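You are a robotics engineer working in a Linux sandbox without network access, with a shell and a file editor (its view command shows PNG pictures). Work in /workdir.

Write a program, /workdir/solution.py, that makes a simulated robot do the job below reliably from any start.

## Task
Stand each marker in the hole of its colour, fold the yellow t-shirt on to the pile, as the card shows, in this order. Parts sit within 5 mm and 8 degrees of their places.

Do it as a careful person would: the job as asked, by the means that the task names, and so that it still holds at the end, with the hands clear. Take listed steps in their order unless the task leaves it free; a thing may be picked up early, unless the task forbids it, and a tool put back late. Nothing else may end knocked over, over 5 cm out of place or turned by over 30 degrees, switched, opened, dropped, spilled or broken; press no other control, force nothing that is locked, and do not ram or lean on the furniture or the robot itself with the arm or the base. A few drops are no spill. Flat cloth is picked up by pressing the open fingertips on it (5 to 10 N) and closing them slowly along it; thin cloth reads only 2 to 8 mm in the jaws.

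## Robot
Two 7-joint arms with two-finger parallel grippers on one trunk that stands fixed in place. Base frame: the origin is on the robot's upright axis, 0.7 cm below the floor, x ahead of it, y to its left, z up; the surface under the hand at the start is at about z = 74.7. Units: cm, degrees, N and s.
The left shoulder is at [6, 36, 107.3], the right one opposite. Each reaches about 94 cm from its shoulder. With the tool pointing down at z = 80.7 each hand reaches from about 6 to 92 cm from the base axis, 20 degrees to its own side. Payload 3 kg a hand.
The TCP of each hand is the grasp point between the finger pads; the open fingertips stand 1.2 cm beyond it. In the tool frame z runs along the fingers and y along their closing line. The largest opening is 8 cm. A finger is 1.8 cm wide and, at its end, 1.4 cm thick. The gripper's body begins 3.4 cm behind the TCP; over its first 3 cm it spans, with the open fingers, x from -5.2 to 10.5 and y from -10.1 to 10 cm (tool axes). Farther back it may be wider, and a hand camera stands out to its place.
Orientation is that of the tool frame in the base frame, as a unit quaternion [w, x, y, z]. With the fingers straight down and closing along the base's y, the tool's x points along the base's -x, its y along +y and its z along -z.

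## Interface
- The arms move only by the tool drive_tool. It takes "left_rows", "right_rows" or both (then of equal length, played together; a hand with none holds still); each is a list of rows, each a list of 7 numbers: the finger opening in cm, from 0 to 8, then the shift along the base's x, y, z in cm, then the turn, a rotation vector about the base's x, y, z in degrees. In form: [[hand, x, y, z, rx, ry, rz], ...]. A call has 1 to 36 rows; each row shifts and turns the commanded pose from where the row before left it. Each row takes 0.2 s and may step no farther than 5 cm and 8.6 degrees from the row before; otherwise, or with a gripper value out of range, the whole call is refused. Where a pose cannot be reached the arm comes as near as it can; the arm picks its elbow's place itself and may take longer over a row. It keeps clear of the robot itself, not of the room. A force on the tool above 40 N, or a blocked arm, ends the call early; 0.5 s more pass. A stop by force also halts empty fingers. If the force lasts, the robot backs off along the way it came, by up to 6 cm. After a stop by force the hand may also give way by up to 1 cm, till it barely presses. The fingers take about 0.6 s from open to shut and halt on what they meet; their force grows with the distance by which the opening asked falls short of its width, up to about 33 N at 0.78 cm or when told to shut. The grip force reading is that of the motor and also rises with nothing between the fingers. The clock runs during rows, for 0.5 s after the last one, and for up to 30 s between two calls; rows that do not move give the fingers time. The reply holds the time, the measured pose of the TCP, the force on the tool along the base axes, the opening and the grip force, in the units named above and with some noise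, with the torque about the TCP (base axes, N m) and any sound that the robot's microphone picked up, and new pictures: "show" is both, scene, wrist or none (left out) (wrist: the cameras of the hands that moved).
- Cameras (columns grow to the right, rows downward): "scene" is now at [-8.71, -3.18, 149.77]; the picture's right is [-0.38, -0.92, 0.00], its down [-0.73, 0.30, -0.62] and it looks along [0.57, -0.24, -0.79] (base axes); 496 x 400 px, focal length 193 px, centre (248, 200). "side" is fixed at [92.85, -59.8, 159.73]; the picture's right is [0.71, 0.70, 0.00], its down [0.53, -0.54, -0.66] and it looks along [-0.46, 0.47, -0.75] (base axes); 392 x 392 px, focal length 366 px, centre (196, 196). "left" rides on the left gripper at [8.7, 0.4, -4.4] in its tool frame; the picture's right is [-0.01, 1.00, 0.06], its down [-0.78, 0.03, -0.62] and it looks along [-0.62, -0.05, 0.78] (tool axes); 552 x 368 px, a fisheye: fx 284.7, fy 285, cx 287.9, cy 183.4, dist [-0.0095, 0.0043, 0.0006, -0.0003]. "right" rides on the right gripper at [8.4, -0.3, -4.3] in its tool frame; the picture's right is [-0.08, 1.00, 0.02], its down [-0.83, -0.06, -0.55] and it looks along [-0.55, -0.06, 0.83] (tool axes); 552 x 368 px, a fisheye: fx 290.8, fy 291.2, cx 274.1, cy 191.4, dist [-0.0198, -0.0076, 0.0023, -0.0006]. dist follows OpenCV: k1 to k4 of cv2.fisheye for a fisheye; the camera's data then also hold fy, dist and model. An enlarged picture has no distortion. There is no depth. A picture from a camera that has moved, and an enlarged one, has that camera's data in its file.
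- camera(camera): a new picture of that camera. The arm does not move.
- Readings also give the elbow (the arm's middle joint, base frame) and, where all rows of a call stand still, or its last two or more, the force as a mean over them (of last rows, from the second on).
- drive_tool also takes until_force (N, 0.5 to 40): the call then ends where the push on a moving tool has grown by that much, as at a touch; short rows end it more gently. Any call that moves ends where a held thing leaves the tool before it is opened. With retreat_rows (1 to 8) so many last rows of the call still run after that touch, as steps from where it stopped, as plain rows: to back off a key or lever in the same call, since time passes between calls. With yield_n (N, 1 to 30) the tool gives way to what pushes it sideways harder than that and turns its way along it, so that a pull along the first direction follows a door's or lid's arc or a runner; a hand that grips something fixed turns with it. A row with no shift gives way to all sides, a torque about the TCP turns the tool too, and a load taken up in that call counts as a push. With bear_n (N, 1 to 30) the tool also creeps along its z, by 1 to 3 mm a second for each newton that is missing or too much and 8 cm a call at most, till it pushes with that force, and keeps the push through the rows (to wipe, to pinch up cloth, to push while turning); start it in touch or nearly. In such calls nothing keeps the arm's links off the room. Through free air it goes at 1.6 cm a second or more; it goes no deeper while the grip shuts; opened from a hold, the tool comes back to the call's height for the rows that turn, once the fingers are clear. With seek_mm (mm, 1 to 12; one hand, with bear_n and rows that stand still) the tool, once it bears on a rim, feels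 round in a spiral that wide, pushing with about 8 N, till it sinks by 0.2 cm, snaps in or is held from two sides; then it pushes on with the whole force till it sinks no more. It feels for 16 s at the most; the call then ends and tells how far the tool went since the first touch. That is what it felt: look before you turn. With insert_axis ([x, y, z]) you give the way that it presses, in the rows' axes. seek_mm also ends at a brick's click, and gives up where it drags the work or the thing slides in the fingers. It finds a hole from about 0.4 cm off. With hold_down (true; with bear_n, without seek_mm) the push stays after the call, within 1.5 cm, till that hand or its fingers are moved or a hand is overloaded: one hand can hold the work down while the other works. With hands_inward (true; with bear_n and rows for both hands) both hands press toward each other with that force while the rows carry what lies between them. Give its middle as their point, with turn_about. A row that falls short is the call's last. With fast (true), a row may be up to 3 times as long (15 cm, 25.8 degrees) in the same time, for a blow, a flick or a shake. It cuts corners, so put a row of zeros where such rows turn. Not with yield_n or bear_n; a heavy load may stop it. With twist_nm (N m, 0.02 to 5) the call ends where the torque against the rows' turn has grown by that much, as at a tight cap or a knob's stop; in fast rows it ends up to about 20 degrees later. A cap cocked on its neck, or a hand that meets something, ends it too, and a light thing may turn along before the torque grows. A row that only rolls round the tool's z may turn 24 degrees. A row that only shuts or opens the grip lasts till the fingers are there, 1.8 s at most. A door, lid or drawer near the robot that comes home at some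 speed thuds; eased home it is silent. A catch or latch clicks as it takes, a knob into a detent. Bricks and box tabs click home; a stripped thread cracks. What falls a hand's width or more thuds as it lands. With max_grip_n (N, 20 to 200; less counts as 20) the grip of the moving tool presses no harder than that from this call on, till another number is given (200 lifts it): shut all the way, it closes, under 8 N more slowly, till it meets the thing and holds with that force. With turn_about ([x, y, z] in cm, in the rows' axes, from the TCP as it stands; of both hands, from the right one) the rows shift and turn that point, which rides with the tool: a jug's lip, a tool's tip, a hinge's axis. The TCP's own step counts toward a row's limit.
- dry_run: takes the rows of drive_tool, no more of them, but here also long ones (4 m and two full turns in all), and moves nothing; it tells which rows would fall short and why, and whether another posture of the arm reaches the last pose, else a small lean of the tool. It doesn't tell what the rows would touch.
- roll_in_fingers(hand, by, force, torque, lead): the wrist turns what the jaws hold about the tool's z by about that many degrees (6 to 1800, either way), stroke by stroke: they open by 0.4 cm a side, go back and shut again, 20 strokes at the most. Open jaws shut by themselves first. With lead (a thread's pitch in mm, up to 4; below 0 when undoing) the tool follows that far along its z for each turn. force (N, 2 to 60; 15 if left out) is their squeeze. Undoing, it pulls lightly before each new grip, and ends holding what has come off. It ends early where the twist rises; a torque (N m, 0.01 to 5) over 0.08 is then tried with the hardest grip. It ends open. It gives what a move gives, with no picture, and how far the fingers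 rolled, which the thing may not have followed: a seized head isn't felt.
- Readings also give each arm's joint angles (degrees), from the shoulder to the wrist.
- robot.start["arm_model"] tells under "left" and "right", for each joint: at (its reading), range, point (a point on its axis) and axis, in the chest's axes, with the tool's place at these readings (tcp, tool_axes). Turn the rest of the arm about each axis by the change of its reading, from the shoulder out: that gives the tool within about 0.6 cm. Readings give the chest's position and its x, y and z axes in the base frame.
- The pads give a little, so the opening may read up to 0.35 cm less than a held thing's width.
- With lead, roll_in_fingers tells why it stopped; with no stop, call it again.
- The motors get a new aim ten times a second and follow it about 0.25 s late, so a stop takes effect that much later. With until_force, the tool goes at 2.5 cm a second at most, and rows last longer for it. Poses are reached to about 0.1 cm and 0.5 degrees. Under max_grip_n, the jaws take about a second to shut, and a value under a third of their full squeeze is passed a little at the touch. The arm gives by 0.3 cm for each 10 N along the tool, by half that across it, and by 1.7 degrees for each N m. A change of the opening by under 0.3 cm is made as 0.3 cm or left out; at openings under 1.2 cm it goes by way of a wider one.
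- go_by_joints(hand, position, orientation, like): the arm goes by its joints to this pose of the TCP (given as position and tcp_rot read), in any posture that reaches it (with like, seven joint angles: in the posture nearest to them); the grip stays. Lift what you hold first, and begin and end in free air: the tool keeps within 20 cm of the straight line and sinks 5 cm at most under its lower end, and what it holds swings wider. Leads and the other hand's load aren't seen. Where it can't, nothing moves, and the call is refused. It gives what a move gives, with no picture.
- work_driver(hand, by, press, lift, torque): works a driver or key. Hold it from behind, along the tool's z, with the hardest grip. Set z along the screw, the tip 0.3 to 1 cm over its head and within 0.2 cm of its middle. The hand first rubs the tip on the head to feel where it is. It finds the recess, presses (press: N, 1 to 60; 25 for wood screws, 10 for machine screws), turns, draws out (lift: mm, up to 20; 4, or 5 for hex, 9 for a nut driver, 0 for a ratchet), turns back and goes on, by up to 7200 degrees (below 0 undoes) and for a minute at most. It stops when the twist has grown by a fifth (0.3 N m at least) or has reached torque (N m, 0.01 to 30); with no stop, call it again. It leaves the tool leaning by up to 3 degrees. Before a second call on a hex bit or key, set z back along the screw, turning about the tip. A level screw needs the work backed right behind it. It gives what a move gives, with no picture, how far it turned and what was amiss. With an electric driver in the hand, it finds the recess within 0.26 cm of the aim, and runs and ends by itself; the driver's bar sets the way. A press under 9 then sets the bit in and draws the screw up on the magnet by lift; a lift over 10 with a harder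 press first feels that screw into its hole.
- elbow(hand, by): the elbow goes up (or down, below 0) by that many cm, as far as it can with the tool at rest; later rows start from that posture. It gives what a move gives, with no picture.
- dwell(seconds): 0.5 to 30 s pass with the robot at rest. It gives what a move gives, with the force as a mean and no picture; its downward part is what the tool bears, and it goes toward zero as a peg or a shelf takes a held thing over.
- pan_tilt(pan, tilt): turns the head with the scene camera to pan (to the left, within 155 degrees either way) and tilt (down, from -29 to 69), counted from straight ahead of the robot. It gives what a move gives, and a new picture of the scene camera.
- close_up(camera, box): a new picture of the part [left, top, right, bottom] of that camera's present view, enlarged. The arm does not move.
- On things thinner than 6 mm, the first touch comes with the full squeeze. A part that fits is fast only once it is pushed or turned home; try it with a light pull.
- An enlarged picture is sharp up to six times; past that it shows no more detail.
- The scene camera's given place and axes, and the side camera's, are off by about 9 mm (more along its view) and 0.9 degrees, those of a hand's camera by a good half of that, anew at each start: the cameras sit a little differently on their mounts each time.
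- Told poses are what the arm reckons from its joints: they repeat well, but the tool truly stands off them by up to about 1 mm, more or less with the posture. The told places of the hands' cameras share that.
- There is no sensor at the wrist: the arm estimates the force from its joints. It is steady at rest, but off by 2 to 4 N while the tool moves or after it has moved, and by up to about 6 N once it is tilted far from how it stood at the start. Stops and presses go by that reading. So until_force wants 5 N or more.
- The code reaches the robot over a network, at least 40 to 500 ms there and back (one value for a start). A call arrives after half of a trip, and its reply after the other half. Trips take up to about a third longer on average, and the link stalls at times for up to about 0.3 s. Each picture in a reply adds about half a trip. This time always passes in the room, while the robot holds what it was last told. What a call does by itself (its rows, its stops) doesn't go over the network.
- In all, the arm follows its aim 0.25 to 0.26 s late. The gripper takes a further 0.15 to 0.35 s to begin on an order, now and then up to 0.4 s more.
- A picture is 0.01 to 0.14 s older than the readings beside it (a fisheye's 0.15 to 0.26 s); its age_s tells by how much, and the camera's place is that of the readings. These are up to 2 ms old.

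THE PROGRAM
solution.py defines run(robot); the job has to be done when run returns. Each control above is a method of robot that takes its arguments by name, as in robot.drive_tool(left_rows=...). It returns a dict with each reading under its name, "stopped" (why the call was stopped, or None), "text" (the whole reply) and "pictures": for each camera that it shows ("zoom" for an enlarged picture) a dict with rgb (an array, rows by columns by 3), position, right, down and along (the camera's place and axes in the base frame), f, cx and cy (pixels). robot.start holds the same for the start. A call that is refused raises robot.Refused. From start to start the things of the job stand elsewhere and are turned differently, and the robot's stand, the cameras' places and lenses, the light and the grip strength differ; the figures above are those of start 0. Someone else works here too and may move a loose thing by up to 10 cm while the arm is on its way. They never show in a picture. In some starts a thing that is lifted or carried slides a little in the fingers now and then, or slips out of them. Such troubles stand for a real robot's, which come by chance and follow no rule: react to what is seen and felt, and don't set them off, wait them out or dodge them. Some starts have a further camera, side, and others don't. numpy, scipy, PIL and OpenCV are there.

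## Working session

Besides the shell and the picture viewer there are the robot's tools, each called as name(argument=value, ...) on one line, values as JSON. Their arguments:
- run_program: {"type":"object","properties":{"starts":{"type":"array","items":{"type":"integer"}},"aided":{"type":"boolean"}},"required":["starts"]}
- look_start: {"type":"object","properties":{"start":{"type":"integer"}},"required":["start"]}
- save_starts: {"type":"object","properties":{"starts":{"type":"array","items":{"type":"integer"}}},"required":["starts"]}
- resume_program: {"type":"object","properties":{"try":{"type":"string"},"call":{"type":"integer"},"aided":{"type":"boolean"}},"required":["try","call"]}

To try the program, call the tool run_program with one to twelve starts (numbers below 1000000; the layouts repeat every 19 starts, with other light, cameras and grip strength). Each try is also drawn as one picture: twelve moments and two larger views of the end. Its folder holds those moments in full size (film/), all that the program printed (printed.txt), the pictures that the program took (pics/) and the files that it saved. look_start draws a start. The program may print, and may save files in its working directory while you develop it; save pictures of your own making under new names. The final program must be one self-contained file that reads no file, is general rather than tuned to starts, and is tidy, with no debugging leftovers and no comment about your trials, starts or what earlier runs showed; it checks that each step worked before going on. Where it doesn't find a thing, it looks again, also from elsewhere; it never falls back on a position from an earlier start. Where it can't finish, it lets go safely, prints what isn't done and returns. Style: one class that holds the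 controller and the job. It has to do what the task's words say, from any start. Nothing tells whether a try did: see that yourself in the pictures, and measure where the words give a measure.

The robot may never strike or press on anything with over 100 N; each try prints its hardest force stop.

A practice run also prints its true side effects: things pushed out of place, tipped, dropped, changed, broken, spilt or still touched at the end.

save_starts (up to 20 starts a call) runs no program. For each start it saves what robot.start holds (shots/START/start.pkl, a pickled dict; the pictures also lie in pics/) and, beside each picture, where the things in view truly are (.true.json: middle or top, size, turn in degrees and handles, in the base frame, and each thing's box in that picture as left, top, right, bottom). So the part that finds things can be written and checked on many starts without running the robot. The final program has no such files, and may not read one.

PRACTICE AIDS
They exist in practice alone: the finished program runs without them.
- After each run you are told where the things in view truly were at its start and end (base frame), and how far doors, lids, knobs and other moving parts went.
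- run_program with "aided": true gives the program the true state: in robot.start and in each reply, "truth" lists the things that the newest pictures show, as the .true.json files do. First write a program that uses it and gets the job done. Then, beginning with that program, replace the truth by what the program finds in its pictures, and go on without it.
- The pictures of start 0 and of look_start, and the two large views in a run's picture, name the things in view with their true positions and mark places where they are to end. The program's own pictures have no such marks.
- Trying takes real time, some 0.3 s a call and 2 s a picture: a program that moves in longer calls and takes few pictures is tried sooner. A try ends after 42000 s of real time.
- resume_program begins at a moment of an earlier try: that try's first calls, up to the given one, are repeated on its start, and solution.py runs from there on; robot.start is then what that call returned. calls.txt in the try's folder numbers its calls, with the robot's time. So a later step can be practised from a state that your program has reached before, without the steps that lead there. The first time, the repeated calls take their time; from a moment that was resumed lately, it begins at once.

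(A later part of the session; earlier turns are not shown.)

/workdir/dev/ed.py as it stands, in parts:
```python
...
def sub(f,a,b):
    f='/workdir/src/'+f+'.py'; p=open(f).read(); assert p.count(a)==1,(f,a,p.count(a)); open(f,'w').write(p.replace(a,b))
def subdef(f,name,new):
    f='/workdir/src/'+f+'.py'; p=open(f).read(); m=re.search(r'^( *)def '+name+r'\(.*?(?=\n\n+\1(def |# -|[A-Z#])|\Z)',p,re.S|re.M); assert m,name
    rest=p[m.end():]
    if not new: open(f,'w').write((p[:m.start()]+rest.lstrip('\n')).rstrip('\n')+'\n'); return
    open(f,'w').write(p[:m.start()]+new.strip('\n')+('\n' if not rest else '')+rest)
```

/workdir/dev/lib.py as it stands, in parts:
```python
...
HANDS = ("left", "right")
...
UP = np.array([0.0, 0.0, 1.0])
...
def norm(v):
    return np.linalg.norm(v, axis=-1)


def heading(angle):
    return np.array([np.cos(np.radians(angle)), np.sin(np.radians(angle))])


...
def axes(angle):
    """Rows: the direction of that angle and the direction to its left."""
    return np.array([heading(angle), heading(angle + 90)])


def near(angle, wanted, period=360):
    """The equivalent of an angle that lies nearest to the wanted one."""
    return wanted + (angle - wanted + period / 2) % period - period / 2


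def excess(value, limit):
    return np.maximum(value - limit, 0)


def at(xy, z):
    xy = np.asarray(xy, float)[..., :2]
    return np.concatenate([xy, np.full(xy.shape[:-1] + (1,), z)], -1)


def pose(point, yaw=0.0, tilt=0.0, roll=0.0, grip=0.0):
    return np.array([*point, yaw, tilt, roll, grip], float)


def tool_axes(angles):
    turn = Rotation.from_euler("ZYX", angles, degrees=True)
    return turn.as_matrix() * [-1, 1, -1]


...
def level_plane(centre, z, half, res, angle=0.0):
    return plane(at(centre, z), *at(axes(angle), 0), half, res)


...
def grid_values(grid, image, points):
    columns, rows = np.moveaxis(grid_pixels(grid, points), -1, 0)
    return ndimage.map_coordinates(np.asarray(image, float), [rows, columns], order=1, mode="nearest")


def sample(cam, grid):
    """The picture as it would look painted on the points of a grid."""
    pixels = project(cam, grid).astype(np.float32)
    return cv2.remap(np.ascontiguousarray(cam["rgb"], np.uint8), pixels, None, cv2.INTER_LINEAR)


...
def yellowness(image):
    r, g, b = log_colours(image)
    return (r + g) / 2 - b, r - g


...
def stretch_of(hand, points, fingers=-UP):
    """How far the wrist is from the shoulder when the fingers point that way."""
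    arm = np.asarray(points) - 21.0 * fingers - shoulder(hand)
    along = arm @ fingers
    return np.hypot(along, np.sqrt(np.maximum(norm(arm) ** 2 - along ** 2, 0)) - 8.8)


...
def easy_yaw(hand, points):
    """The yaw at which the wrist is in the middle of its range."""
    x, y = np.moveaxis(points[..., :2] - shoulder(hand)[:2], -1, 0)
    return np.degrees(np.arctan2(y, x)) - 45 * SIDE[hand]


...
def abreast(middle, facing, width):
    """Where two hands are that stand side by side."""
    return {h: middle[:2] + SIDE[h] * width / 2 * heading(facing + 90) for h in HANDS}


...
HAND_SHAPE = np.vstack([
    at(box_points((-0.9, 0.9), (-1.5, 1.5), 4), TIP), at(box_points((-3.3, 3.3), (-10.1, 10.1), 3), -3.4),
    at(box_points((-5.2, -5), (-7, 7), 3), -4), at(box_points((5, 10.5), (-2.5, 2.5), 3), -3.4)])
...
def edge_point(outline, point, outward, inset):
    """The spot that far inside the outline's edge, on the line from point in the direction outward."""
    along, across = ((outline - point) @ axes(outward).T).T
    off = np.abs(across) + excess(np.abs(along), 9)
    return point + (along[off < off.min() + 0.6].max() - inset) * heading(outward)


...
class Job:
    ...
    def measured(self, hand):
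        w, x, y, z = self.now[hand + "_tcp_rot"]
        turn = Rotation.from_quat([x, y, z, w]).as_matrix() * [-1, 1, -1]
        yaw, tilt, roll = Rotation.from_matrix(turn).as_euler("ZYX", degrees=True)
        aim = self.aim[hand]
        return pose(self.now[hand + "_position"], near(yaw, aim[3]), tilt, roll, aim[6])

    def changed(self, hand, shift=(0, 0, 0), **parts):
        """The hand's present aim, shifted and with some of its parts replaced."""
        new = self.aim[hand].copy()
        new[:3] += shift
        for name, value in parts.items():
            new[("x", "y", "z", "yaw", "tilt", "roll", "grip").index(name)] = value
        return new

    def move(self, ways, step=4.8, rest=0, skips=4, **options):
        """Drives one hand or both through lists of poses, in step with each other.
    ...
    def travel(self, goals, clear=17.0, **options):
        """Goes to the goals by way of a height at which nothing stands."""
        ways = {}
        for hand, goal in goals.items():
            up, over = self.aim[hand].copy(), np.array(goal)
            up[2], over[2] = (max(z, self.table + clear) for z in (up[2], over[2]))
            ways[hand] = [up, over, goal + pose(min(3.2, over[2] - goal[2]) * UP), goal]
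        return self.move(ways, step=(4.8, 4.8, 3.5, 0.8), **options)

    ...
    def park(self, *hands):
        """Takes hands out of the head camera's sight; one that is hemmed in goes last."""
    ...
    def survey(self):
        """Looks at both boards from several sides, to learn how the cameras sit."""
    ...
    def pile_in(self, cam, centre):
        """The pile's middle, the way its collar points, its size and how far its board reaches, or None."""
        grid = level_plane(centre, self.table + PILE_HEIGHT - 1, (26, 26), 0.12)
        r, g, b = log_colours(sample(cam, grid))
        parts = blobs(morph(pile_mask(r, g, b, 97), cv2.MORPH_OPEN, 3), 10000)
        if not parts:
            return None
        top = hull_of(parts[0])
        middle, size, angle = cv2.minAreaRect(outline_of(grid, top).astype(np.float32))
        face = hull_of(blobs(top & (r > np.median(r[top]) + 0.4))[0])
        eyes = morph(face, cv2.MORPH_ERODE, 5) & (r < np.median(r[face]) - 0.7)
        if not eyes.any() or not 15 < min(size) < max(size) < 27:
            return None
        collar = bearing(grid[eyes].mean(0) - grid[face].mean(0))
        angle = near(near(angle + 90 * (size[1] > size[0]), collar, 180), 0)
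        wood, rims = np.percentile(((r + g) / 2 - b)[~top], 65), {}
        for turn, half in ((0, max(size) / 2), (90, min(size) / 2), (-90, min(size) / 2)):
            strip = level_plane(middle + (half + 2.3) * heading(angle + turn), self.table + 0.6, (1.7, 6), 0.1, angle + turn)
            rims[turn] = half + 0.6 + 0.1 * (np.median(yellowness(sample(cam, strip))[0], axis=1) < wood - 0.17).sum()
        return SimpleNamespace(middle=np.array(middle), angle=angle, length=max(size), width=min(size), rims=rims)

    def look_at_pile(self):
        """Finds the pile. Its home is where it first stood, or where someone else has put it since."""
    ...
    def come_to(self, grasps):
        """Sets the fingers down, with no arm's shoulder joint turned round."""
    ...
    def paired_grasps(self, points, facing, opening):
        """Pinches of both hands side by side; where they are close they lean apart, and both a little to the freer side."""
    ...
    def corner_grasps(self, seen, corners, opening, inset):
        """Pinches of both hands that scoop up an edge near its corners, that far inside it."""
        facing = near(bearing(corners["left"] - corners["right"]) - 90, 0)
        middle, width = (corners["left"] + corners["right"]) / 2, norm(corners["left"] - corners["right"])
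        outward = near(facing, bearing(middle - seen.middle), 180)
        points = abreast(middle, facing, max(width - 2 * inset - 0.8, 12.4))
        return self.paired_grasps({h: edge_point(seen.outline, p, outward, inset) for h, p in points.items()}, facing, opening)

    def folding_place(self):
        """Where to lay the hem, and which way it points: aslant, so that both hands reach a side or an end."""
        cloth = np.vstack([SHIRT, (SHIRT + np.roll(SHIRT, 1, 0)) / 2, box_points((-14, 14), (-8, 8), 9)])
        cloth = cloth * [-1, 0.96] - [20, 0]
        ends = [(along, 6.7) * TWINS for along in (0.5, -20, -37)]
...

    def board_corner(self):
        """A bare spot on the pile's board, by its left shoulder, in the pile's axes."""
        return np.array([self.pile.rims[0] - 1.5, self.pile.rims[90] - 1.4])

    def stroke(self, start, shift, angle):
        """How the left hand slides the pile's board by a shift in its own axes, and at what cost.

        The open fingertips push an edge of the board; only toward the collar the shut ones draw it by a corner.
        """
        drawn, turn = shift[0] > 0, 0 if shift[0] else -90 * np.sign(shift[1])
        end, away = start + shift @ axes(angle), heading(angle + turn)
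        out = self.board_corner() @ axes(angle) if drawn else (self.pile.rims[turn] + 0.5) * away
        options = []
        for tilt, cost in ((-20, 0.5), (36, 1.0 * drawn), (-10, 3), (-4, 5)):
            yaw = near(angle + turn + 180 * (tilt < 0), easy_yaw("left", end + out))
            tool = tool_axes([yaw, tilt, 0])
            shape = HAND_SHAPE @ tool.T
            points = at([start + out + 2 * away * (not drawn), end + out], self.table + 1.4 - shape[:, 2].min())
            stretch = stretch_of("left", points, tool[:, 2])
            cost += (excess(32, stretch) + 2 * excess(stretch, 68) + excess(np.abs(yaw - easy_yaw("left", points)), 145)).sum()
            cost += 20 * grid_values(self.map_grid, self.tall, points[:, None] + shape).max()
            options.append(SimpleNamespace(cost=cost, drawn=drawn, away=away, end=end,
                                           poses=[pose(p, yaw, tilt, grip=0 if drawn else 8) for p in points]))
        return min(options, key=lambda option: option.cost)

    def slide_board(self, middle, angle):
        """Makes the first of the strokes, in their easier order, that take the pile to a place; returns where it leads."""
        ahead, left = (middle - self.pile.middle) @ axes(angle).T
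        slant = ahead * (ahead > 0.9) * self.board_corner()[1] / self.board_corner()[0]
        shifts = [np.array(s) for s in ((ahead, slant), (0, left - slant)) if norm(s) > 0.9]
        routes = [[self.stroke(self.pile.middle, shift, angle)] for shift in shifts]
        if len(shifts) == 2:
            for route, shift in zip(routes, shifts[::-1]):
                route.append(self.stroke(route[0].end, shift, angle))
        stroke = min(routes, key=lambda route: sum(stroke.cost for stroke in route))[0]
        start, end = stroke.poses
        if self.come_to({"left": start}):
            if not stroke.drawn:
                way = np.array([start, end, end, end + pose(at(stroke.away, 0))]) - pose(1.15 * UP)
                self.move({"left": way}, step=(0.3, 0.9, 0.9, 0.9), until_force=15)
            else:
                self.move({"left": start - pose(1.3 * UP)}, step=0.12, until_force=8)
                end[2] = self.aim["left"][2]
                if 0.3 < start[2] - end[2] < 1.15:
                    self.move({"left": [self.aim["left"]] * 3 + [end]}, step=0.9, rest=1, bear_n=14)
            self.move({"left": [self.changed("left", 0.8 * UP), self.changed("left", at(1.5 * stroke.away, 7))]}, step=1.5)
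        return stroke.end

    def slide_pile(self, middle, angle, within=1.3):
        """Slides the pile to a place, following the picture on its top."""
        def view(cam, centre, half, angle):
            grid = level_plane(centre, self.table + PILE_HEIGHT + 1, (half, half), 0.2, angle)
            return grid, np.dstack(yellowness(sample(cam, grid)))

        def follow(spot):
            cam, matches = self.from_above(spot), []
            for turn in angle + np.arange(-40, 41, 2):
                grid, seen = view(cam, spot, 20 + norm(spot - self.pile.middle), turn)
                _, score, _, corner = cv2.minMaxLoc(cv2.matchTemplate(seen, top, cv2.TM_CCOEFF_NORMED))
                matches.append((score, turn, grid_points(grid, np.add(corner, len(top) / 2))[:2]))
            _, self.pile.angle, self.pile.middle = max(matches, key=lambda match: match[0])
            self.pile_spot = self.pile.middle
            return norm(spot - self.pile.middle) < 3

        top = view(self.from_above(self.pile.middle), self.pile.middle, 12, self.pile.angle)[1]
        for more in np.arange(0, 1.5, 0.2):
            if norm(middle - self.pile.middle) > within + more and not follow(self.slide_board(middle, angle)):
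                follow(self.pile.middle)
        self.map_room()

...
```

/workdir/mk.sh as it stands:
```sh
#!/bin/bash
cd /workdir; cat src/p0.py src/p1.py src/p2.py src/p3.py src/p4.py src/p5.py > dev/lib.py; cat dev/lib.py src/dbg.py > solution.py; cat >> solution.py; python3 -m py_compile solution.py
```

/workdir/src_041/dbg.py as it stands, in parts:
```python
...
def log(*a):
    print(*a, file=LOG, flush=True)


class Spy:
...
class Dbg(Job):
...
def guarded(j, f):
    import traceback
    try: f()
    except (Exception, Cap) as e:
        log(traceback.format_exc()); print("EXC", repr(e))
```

View /workdir/tmp/a.png

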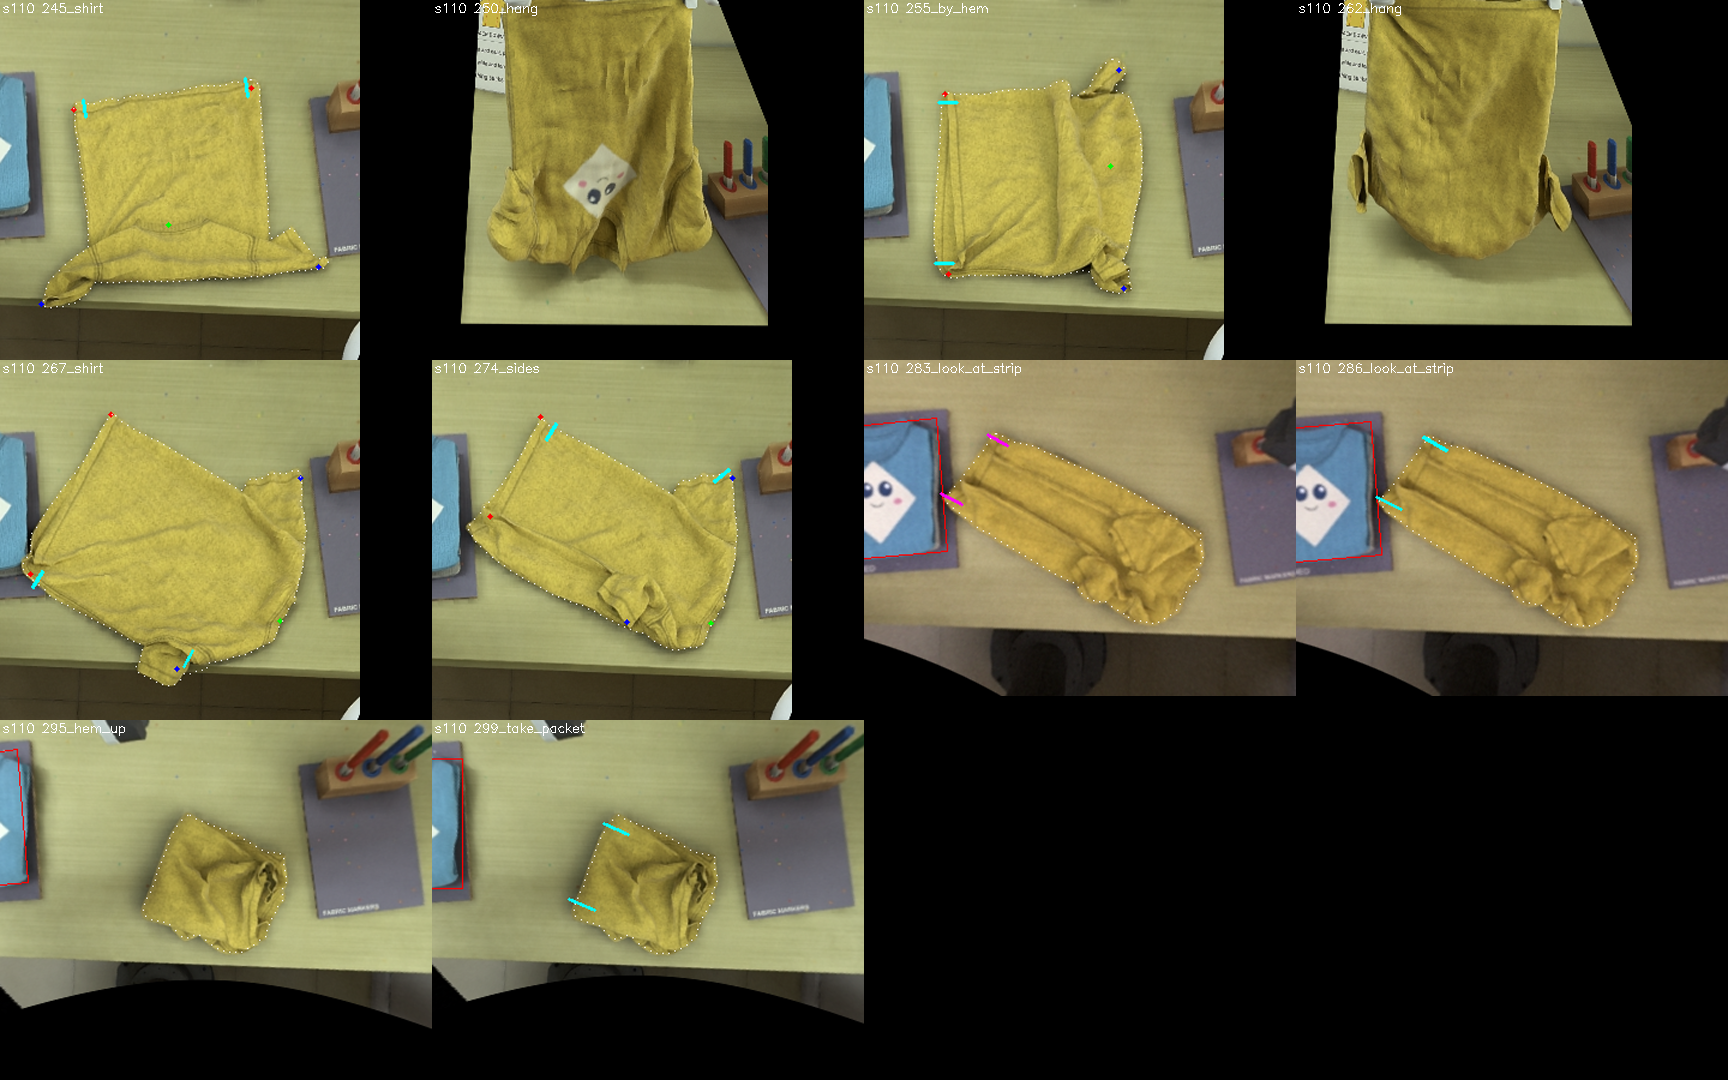

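```bash
cd /workdir && cp -r src src_042 && cd dev && cat ed.py && python3 - <<'E'
from ed import *
# 2: rim measurement
sub('p4','''        wood, rims = np.percentile(((r + g) / 2 - b)[~top], 65), {}
        for turn, half in ((0, max(size) / 2), (90, min(size) / 2), (-90, min(size) / 2)):
            strip = level_plane(middle + (half + 2.3) * heading(angle + turn), self.table + 0.6, (1.7, 6), 0.1, angle + turn)
            rims[turn] = half + 0.6 + 0.1 * (np.median(yellowness(sample(cam, strip))[0], axis=1) < wood - 0.17).sum()
        return SimpleNamespace(middle=np.array(middle), angle=angle, length=max(size), width=min(size), rims=rims)
''','''        rims = {turn: self.rim_in(cam, middle, angle + turn, extent / 2)
                for turn, extent in ((0, max(size)), (90, min(size)), (-90, min(size)))}
        return SimpleNamespace(middle=np.array(middle), angle=angle, length=max(size), width=min(size), rims=rims,
                               bare_corner=np.array([rims[0] - 1.5, rims[90] - 1.4]))

    def rim_in(self, cam, middle, outward, half):
        """How far the board reaches from the pile's middle, on a side where the pile itself reaches by half."""
        strip = level_plane(middle + (half + 2.3) * heading(outward), self.table + 0.6, (2.2, 6), 0.1, outward)
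        profile = np.median(yellowness(sample(cam, strip))[0], axis=1)
        fall = profile[:-6] - profile[6:]
        first = (fall > min(0.2, 0.9 * fall.max())).argmax()
        return half + 4.2 - 0.1 * (first + fall[first:first + 5].argmax())
''')
# 4: outer finger off the pile
sub('p4','''        points = abreast(middle, facing, max(width - 2 * inset - 0.8, 12.4))
        return self.paired_grasps({h: edge_point(seen.outline, p, outward, inset) for h, p in points.items()}, facing, opening)
''','''        points = abreast(middle, facing, max(width - 2 * inset - 0.8, 12.4))
        for hand in HANDS:
            point = edge_point(seen.outline, points[hand], outward, inset)
            room = grid_values(self.map_grid, self.room, [point + (opening / 2 + 1.4) * heading(outward)])
            points[hand] = point - np.clip(1 - room, 0, 2.5) * heading(outward)
        return self.paired_grasps(points, facing, opening)
''')
sub('p4','''"""Pinches of both hands that scoop up an edge near its corners, that far inside it."""''',
'''"""Pinches of both hands that scoop up an edge near its corners, that far inside it if the outer fingers have room."""''')
# 3: aim drift
sub('p2','''        for hand, goal in goals.items():
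            up, over = self.aim[hand].copy(), np.array(goal)
''','''        for hand, goal in goals.items():
            if norm((self.measured(hand) - self.aim[hand])[:3]) > 0.25:
                self.aim[hand][:3] = self.measured(hand)[:3]
            up, over = self.aim[hand].copy(), np.array(goal)
''')
# 1: strokes
sub('p5','''    def board_corner(self):
        """A bare spot on the pile's board, by its left shoulder, in the pile's axes."""
        return np.array([self.pile.rims[0] - 1.5, self.pile.rims[90] - 1.4])

''','')
subdef('p5','stroke','''    def stroke(self, start, shift, angle):
        """How the left hand slides the pile's board by a shift in the axes of that angle, and at what cost.

        The open fingertips push an edge of the board; only toward the collar the shut ones draw it by a corner.
        """
        drawn, turn = shift[0] > 0, 0 if shift[0] else -90 * np.sign(shift[1])
        end, askew = start + shift @ axes(angle), self.pile.angle - angle
        spot = self.pile.bare_corner if drawn else (self.pile.rims[turn] + 0.5) * heading(turn)
        line = [start + (spot + 2 * heading(turn) * (not drawn)) @ axes(self.pile.angle), end + spot @ axes(angle)]
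        options = []
        for tilt, cost in ((-20, 0.5), (36, 1.0 * drawn), (-10, 3), (-4, 5)):
            yaws = near(angle + turn + 180 * (tilt < 0), easy_yaw("left", line[1])) + np.array([askew, 0])
            tool = tool_axes([yaws[1], tilt, 0])
            shape = HAND_SHAPE @ tool.T
            points = at(line, self.table + 1.4 - shape[:, 2].min())
            stretch = stretch_of("left", points, tool[:, 2])
            cost += (excess(32, stretch) + 2 * excess(stretch, 68) + excess(np.abs(yaws - easy_yaw("left", points)), 145)).sum()
            cost += 20 * grid_values(self.map_grid, self.tall, points[:, None] + shape).max()
            options.append(SimpleNamespace(cost=cost, drawn=drawn, away=heading(angle + turn), end=end,
                                           poses=[pose(p, yaw, tilt, grip=0 if drawn else 8) for p, yaw in zip(points, yaws)]))
        return min(options, key=lambda option: option.cost)
''')
subdef('p5','slide_board','''    def slide_board(self, middle, angle):
        """Makes the first of the strokes, in their easier order, that take the pile to a place; returns where it leads."""
        ahead, left = (middle - self.pile.middle) @ axes(angle).T
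        slant = ahead * (ahead > 0.9) * self.pile.bare_corner[1] / self.pile.bare_corner[0]
        shifts = [np.array(s) for s in ((ahead, slant), (0, left - slant)) if norm(s) > 0.9] or [np.array([-0.5, 0])]
        routes = [[self.stroke(self.pile.middle, shift, angle)] for shift in shifts]
        if len(shifts) == 2:
            for route, shift in zip(routes, shifts[::-1]):
                route.append(self.stroke(route[0].end, shift, angle))
        stroke = min(routes, key=lambda route: sum(stroke.cost for stroke in route))[0]
        start, end = stroke.poses
        if self.come_to({"left": start}):
            if not stroke.drawn:
                way = np.array([start, end, end, end + pose(at(stroke.away, 0))]) - pose(1.15 * UP)
                self.move({"left": way}, step=(0.3, 0.9, 0.9, 0.9), until_force=15)
            else:
                self.move({"left": start - pose(1.3 * UP)}, step=0.12, until_force=8)
                end[2] = self.aim["left"][2]
                if 0.3 < start[2] - end[2] < 1.15:
                    self.move({"left": [self.aim["left"]] * 3 + [end]}, step=0.9, rest=1, bear_n=14)
                else:   # the fingers came down on the pile, or beside the board
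                    self.pile.bare_corner += 0.6 * np.sign(0.7 + end[2] - start[2])
            self.move({"left": [self.changed("left", 0.8 * UP), self.changed("left", at(1.5 * stroke.away, 7))]}, step=1.5)
        return stroke.end
''')
sub('p5','''            if norm(middle - self.pile.middle) > within + more and not follow(self.slide_board(middle, angle)):
''','''            off = max(norm(middle - self.pile.middle), abs(angle - self.pile.angle) / 6)
            if off > within + more and not follow(self.slide_board(middle, angle)):
''')
E
cd /workdir; grep -n "board_corner" src/*.py; grep -E "^pile|^DRAW|^SLID|slide_board" runs/043_start121/log.txt | cut -c1-260
```

```text
import re
def sub(f,a,b):
    f='/workdir/src/'+f+'.py'; p=open(f).read(); assert p.count(a)==1,(f,a,p.count(a)); open(f,'w').write(p.replace(a,b))
def subdef(f,name,new):
    f='/workdir/src/'+f+'.py'; p=open(f).read(); m=re.search(r'^( *)def '+name+r'\(.*?(?=\n\n+\1(def |# -|[A-Z#])|\Z)',p,re.S|re.M); assert m,name
    rest=p[m.end():]
    if not new: open(f,'w').write((p[:m.start()]+rest.lstrip('\n')).rstrip('\n')+'\n'); return
    open(f,'w').write(p[:m.start()]+new.strip('\n')+('\n' if not rest else '')+rest)
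pile namespace(middle=array([42.34, 43.11]), angle=24.44394874572754, length=21.967975616455078, width=18.243745803833008, rims={0: np.float64(13.483987808227539), 90: np.float64(10.921872901916505), -90: np.float64(10.321872901916503)}) middle [49.4  5.2]
DRAW (array([47.72, 31.28]), 24.44394874572754) [42.34 43.11] 24.44394874572754 {'name': 'shirt board', 'centre': [42.2, 43.1, 74.8], 'size': [20.6, 27.1, 0.6], 'yaw': -67.0, 'tilt': 0, 'foot_top_z': [74.5, 75.1]}
#32 t=51.3 real=39 drive_tool travel<come_to<slide_board l[36.54, 55.32, 77.31] F[0.5, -0.3, 0.7] gap8.0 q[-4, 18, -27, 152, 66, 31, -159] 
#33 t=59.2 real=54 drive_tool slide_board<slide_board<slide_pile l[42.37, 42.65, 76.19] F[0.6, -0.8, -0.4] gap8.0 q[5, 19, -13, 151, 81, 24, -152] 
#34 t=61.0 real=57 drive_tool slide_board<slide_board<slide_pile l[41.82, 43.98, 83.18] F[0.8, -0.3, -1.3] gap8.0 q[6, 3, -19, 158, 57, 25, -132] 
SLID None (array([47.72, 31.28]), 24.44394874572754) [47.54 32.08] 26.44394874572754 {'name': 'shirt board', 'centre': [47.5, 32.2, 74.8], 'size': [20.6, 27.1, 0.6], 'yaw': -65.0, 'tilt': 0, 'foot_top_z': [74.5, 75.1]}
pile namespace(middle=array([47.54, 32.18]), angle=25.942279815673828, length=21.966609954833984, width=18.30065155029297, rims={0: np.float64(13.583304977416992), 90: np.float64(12.150325775146484), -90: np.float64(10.150325775146484)}) middle [52.2 -1.2]
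DRAW (array([42.34, 43.11]), 24.44394874572754) [47.54 32.18] 25.942279815673828 {'name': 'shirt board', 'centre': [47.5, 32.2, 74.8], 'size': [20.6, 27.1, 0.6], 'yaw': -65.0, 'tilt': 0, 'foot_top_z': [74.5, 75.1]}
#41 t=74.2 real=70 drive_tool travel<come_to<slide_board l[52.58, 20.81, 77.31] F[0.6, 1.1, 1.0] gap8.0 q[7, 37, 19, 115, -38, 66, -13] 
#42 t=81.7 real=99 drive_tool slide_board<slide_board<slide_pile l[47.18, 32.64, 76.22] F[-1.1, 1.8, -0.8] gap8.0 q[-2, 28, 15, 133, -46, 54, -14] 
#43 t=83.6 real=102 drive_tool slide_board<slide_board<slide_pile l[47.86, 31.28, 83.23] F[-0.2, 0.7, -2.3] gap8.0 q[-3, 18, 18, 134, -38, 60, -20] 
SLID None (array([42.34, 43.11]), 24.44394874572754) [42.66 43.15] 24.44394874572754 {'name': 'shirt board', 'centre': [42.6, 43.3, 74.8], 'size': [20.6, 27.1, 0.6], 'yaw': -66.0, 'tilt': 0, 'foot_top_z': [74.5, 75.1]}
pile namespace(middle=array([42.79, 43.13]), angle=25.346111297607422, length=21.986507415771484, width=18.247896194458008, rims={0: np.float64(13.493253707885742), 90: np.float64(10.923948097229005), -90: np.float64(10.123948097229004)}) middle [49.4  4.8]
DRAW (array([46.06, 34.92]), 24.44394874572754) [42.79 43.13] 25.346111297607422 {'name': 'shirt board', 'centre': [42.6, 43.3, 74.8], 'size': [20.6, 27.1, 0.6], 'yaw': -66.0, 'tilt': 0, 'foot_top_z': [74.5, 75.1]}
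#50 t=97.4 real=111 drive_tool travel<come_to<slide_board l[37.06, 55.34, 77.34] F[1.1, -1.1, 1.8] gap8.0 q[-36, 19, -6, 148, 60, 43, 18] 
#51 t=103.7 real=124 drive_tool slide_board<slide_board<slide_pile l[41.05, 46.31, 76.21] F[0.9, -2.6, -0.6] gap8.0 q[-29, 20, 4, 150, 75, 36, 18] 
#52 t=105.4 real=126 drive_tool slide_board<slide_board<slide_pile l[40.4, 47.75, 83.13] F[0.7, -1.7, -0.9] gap8.0 q[-29, 6, 0, 155, 62, 42, 30] 
SLID None (array([46.06, 34.92]), 24.44394874572754) [47.21 35.81] 30.44394874572754 {'name': 'shirt board', 'centre': [47.0, 35.9, 74.8], 'size': [20.6, 27.1, 0.6], 'yaw': -61.0, 'tilt': 0, 'foot_top_z': [74.5, 75.1]}
pile namespace(middle=array([47.38, 35.96]), angle=30.46550941467285, length=21.958023071289062, width=18.295316696166992, rims={0: np.float64(13.279011535644532), 90: np.float64(11.847658348083495), -90: np.float64(10.147658348083496)}) middle [52.2 -0. ]
DRAW (array([42.34, 43.11]), 24.44394874572754) [47.38 35.96] 30.46550941467285 {'name': 'shirt board', 'centre': [47.0, 35.9, 74.8], 'size': [20.6, 27.1, 0.6], 'yaw': -61.0, 'tilt': 0, 'foot_top_z': [74.5, 75.1]}
#59 t=118.2 real=135 drive_tool travel<come_to<slide_board l[61.52, 42.38, 77.31] F[0.1, -0.1, 1.0] gap8.0 q[-16, 48, 8, 91, 3, 76, 14] 
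#60 t=121.6 real=142 drive_tool slide_board<slide_board<slide_pile l[59.11, 41.3, 76.07] F[-1.2, -0.4, -0.6] gap8.0 q[-16, 46, 8, 98, 4, 72, 14] 
#61 t=123.3 real=144 drive_tool slide_board<slide_board<slide_pile l[60.5, 41.91, 83.1] F[-0.1, 0.2, -1.8] gap8.0 q[-16, 40, 8, 96, 4, 79, 14] 
DRAW (array([42.34, 43.11]), 24.44394874572754) [45.29 36.13] 26.44394874572754 {'name': 'shirt board', 'centre': [44.9, 36.1, 74.8], 'size': [20.6, 27.1, 0.6], 'yaw': -66.0, 'tilt': 0, 'foot_top_z': [74.5, 75.1]}
#64 t=130.6 real=150 drive_tool travel<come_to<slide_board l[50.35, 24.54, 77.26] F[0.6, 1.2, 0.6] gap8.0 q[1, 34, 21, 122, -41, 63, -12] 
#65 t=136.4 real=158 drive_tool slide_board<slide_board<slide_pile l[46.82, 32.29, 76.15] F[-0.4, 2.0, -0.8] gap8.0 q[-4, 29, 17, 134, -46, 54, -13] 
#66 t=138.1 real=160 drive_tool slide_board<slide_board<slide_pile l[47.34, 30.99, 83.06] F[-0.6, 0.8, -2.1] gap8.0 q[-4, 19, 20, 135, -39, 60, -20] 
SLID None (array([42.34, 43.11]), 24.44394874572754) [42.14 42.99] 26.44394874572754 {'name': 'shirt board', 'centre': [41.8, 43.0, 74.8], 'size': [20.6, 27.1, 0.6], 'yaw': -66.0, 'tilt': 0, 'foot_top_z': [74.5, 75.1]}
pile namespace(middle=array([42.14, 42.96]), angle=26.003353118896484, length=21.978179931640625, width=18.292787551879883, rims={0: np.float64(13.289089965820313), 90: np.float64(10.946393775939942), -90: np.float64(10.146393775939941)}) middle [49.4  4.8]
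```

```bash
cd /workdir && cat > dev/slide3.py <<'E'
def run(robot):
    j = Dbg(Spy(robot)); j.survey(); j.look_at_pile(); log("table", j.table)
    home = j.pile.middle, j.pile.angle
    for d, a in (((-6, -9), 12), ((-5, -6), -14)):
        guarded(j, lambda: j.slide_pile(home[0] + np.array(d) @ axes(home[1]), home[1] + a))
        j.look_at_pile()
        guarded(j, lambda: j.slide_pile(*home))
        j.look_at_pile()
    j.park()
E
./mk.sh < dev/slide3.py
```

```text
(no output)
```

run_program(starts=[105,108,119,121,111,112], aided=true)

```text
start 105: the program ran to its end; ended at 265 s after 100 calls; force stops 0; side effects: none; picture: runs/044_start105/film.png
truly, at the start (base frame, cm): fabric marker middle [43.3, -42.3, 74.7], turned -3.0 degrees; fabric marker middle [48.3, -42.9, 74.7], turned 14.0 degrees; fabric marker middle [37.1, -43.6, 74.7], turned -168.0 degrees; yellow t-shirt middle [44.8, -1.6, 76.6], its own corners (two of the hem, then the upper outer ends) [[36.9, -2.1, 73.5], [44.1, -1.2, 73.5], [49.7, -11.5, 73.5], [39.3, 6.1, 73.5]], the middle of its top edge [53.2, -3.9, 73.9], 20% lying open; marker board middle [46.8, -42.3, 73.7], turned -84.0 degrees; marker stand middle [55.7, -41.4, 76.2], turned -84.0 degrees
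truly, at the end (base frame, cm): fabric marker middle [43.3, -42.3, 74.7], turned -3.0 degrees; fabric marker middle [48.3, -42.9, 74.7], turned 14.0 degrees; fabric marker middle [37.1, -43.6, 74.7], turned -168.0 degrees; yellow t-shirt middle [44.8, -1.6, 76.5], its own corners (two of the hem, then the upper outer ends) [[36.9, -2.1, 73.5], [44.1, -1.2, 73.5], [49.7, -11.5, 73.5], [39.3, 6.0, 73.5]], the middle of its top edge [53.2, -3.9, 73.9], 20% lying open

start 108: the program ran to its end; ended at 207 s after 83 calls; force stops 0; side effects: none; picture: runs/044_start108/film.png
truly, at the start (base frame, cm): fabric marker middle [43.6, -36.3, 74.6], turned -7.0 degrees; fabric marker middle [49.8, -38.3, 74.6], turned 167.0 degrees; fabric marker middle [39.1, -37.1, 74.6], turned -22.0 degrees; yellow t-shirt middle [44.5, 3.3, 76.5], its own corners (two of the hem, then the upper outer ends) [[36.7, 2.2, 73.4], [43.8, 3.7, 73.4], [50.1, -6.2, 73.4], [38.5, 10.5, 73.4]], the middle of its top edge [53.0, 1.7, 73.8], 20% lying open; marker board middle [48.9, -36.9, 73.6], turned -95.0 degrees; folding card middle [89.4, -2.7, 86.5], turned -97.0 degrees; marker stand middle [58.0, -37.6, 75.9], turned -95.0 degrees
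truly, at the end (base frame, cm): fabric marker middle [43.6, -36.3, 74.6], turned -7.0 degrees; fabric marker middle [49.8, -38.3, 74.6], turned 167.0 degrees; fabric marker middle [39.1, -37.1, 74.6], turned -22.0 degrees; yellow t-shirt middle [44.5, 3.3, 76.5], its own corners (two of the hem, then the upper outer ends) [[36.7, 2.2, 73.4], [43.8, 3.7, 73.4], [50.1, -6.2, 73.4], [38.4, 10.5, 73.4]], the middle of its top edge [53.0, 1.7, 73.8], 20% lying open

start 119: the program ran to its end; ended at 213 s after 84 calls; force stops 0; side effects: none; picture: runs/044_start119/film.png
truly, at the start (base frame, cm): fabric marker middle [47.0, -20.9, 74.5], turned -138.0 degrees; fabric marker middle [52.1, -19.6, 74.5], turned -166.0 degrees; fabric marker middle [41.2, -21.1, 74.5], turned 24.0 degrees; yellow t-shirt middle [39.0, 18.2, 76.5], its own corners (two of the hem, then the upper outer ends) [[42.5, 23.3, 73.4], [38.1, 17.0, 74.8], [30.3, 23.1, 73.7], [48.8, 11.9, 73.4]], the middle of its top edge [31.4, 20.5, 73.4], 19% lying open; marker board middle [50.5, -19.6, 73.6], turned -86.0 degrees; marker stand middle [59.8, -19.0, 75.8], turned -86.0 degrees; folding card middle [86.7, 20.4, 86.5], turned -83.0 degrees
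truly, at the end (base frame, cm): fabric marker middle [47.0, -20.9, 74.5], turned -138.0 degrees; fabric marker middle [52.1, -19.6, 74.5], turned -166.0 degrees; fabric marker middle [41.2, -21.1, 74.5], turned 24.0 degrees; yellow t-shirt middle [39.0, 18.2, 76.5], its own corners (two of the hem, then the upper outer ends) [[42.5, 23.3, 73.4], [38.1, 17.0, 74.8], [30.3, 23.1, 73.7], [48.8, 11.9, 73.4]], the middle of its top edge [31.4, 20.5, 73.4], 19% lying open

start 121: the program ran to its end; ended at 194 s after 88 calls; force stops 1, the hardest at 40 N; side effects: none; picture: runs/044_start121/film.png
truly, at the start (base frame, cm): fabric marker middle [49.4, -30.8, 75.8], turned -165.0 degrees; fabric marker middle [54.1, -30.8, 75.8], turned 19.0 degrees; fabric marker middle [44.4, -32.1, 75.8], turned 23.0 degrees; yellow t-shirt middle [48.2, 5.6, 77.3], its own corners (two of the hem, then the upper outer ends) [[51.8, 7.5, 74.6], [44.4, 8.2, 74.6], [37.7, 5.0, 74.6], [50.6, -2.3, 74.6]], the middle of its top edge [39.8, 2.6, 75.6], 22% lying open; marker board middle [52.7, -31.7, 74.8], turned -84.0 degrees; marker stand middle [61.6, -30.7, 77.2], turned -84.0 degrees; tea towel middle [72.0, -71.8, 76.2], its own corners [[60.9, -77.2, 74.6], [69.2, -71.4, 74.6], [80.5, -77.1, 74.6], [68.3, -61.8, 74.6]], 24% lying open
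truly, at the end (base frame, cm): fabric marker middle [49.4, -30.8, 75.8], turned -165.0 degrees; fabric marker middle [54.1, -30.8, 75.8], turned 19.0 degrees; fabric marker middle [44.4, -32.1, 75.8], turned 23.0 degrees; yellow t-shirt middle [48.2, 5.6, 77.3], its own corners (two of the hem, then the upper outer ends) [[51.8, 7.5, 74.6], [44.4, 8.2, 74.6], [37.7, 5.0, 74.6], [50.6, -2.3, 74.6]], the middle of its top edge [39.8, 2.6, 75.6], 22% lying open; folded t-shirt middle [42.0, 42.9, 78.0]

start 111: the program ran to its end; ended at 206 s after 95 calls; force stops 1, the hardest at 41 N; side effects: none; picture: runs/044_start111/film.png
truly, at the start (base frame, cm): fabric marker middle [50.7, -14.0, 75.5], turned 173.0 degrees; fabric marker middle [54.9, -13.1, 75.5], turned -15.0 degrees; fabric marker middle [45.8, -12.6, 75.5], turned -28.0 degrees; yellow t-shirt middle [45.5, 23.6, 77.2], its own corners (two of the hem, then the upper outer ends) [[56.4, 24.9, 74.4], [49.1, 25.4, 74.3], [46.4, 18.3, 74.3], [42.8, 15.2, 74.3]], the middle of its top edge [37.3, 20.4, 74.3], 23% lying open; marker stand middle [63.5, -13.5, 76.9], turned -92.0 degrees; marker board middle [54.4, -13.2, 74.5], turned -92.0 degrees; tea towel middle [70.1, -54.5, 75.9], its own corners [[58.6, -58.9, 74.3], [67.3, -53.9, 74.3], [78.1, -60.5, 74.3], [67.2, -44.2, 74.3]], 24% lying open; folding card middle [92.9, 23.0, 87.5], turned -85.0 degrees
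truly, at the end (base frame, cm): fabric marker middle [50.7, -14.0, 75.5], turned 173.0 degrees; fabric marker middle [54.9, -13.1, 75.5], turned -15.0 degrees; fabric marker middle [45.8, -12.6, 75.5], turned -28.0 degrees; yellow t-shirt middle [45.5, 23.6, 77.2], its own corners (two of the hem, then the upper outer ends) [[56.4, 24.9, 74.4], [49.1, 25.4, 74.3], [46.4, 18.3, 74.3], [42.8, 15.2, 74.3]], the middle of its top edge [37.3, 20.4, 74.3], 23% lying open

start 112: the program ran to its end; ended at 518 s after 298 calls; force stops 0; side effects: none; picture: runs/044_start112/film.png
truly, at the start (base frame, cm): fabric marker middle [48.6, -16.5, 74.6], turned -164.0 degrees; fabric marker middle [53.7, -14.5, 74.6], turned 14.0 degrees; fabric marker middle [43.9, -14.2, 74.6], turned 5.0 degrees; yellow t-shirt middle [53.7, 24.0, 76.4], its own corners (two of the hem, then the upper outer ends) [[61.6, 23.6, 73.4], [54.4, 23.5, 73.4], [49.9, 34.3, 73.4], [58.3, 15.7, 73.4]], the middle of its top edge [45.6, 27.1, 73.8], 20% lying open; marker board middle [52.4, -15.6, 73.6], turned -95.0 degrees; marker stand middle [61.5, -16.3, 76.0], turned -95.0 degrees; tea towel middle [64.3, -58.1, 75.0], its own corners [[52.2, -61.0, 73.4], [61.5, -57.1, 73.4], [71.3, -65.1, 73.4], [62.7, -47.5, 73.4]], 24% lying open
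truly, at the end (base frame, cm): fabric marker middle [48.6, -16.5, 74.6], turned -164.0 degrees; fabric marker middle [53.7, -14.5, 74.6], turned 14.0 degrees; fabric marker middle [43.9, -14.2, 74.6], turned 5.0 degrees; yellow t-shirt middle [53.7, 24.0, 76.4], its own corners (two of the hem, then the upper outer ends) [[61.6, 23.6, 73.4], [54.4, 23.5, 73.4], [49.9, 34.3, 73.4], [58.3, 15.7, 73.4]], the middle of its top edge [45.6, 27.1, 73.8], 20% lying open
```

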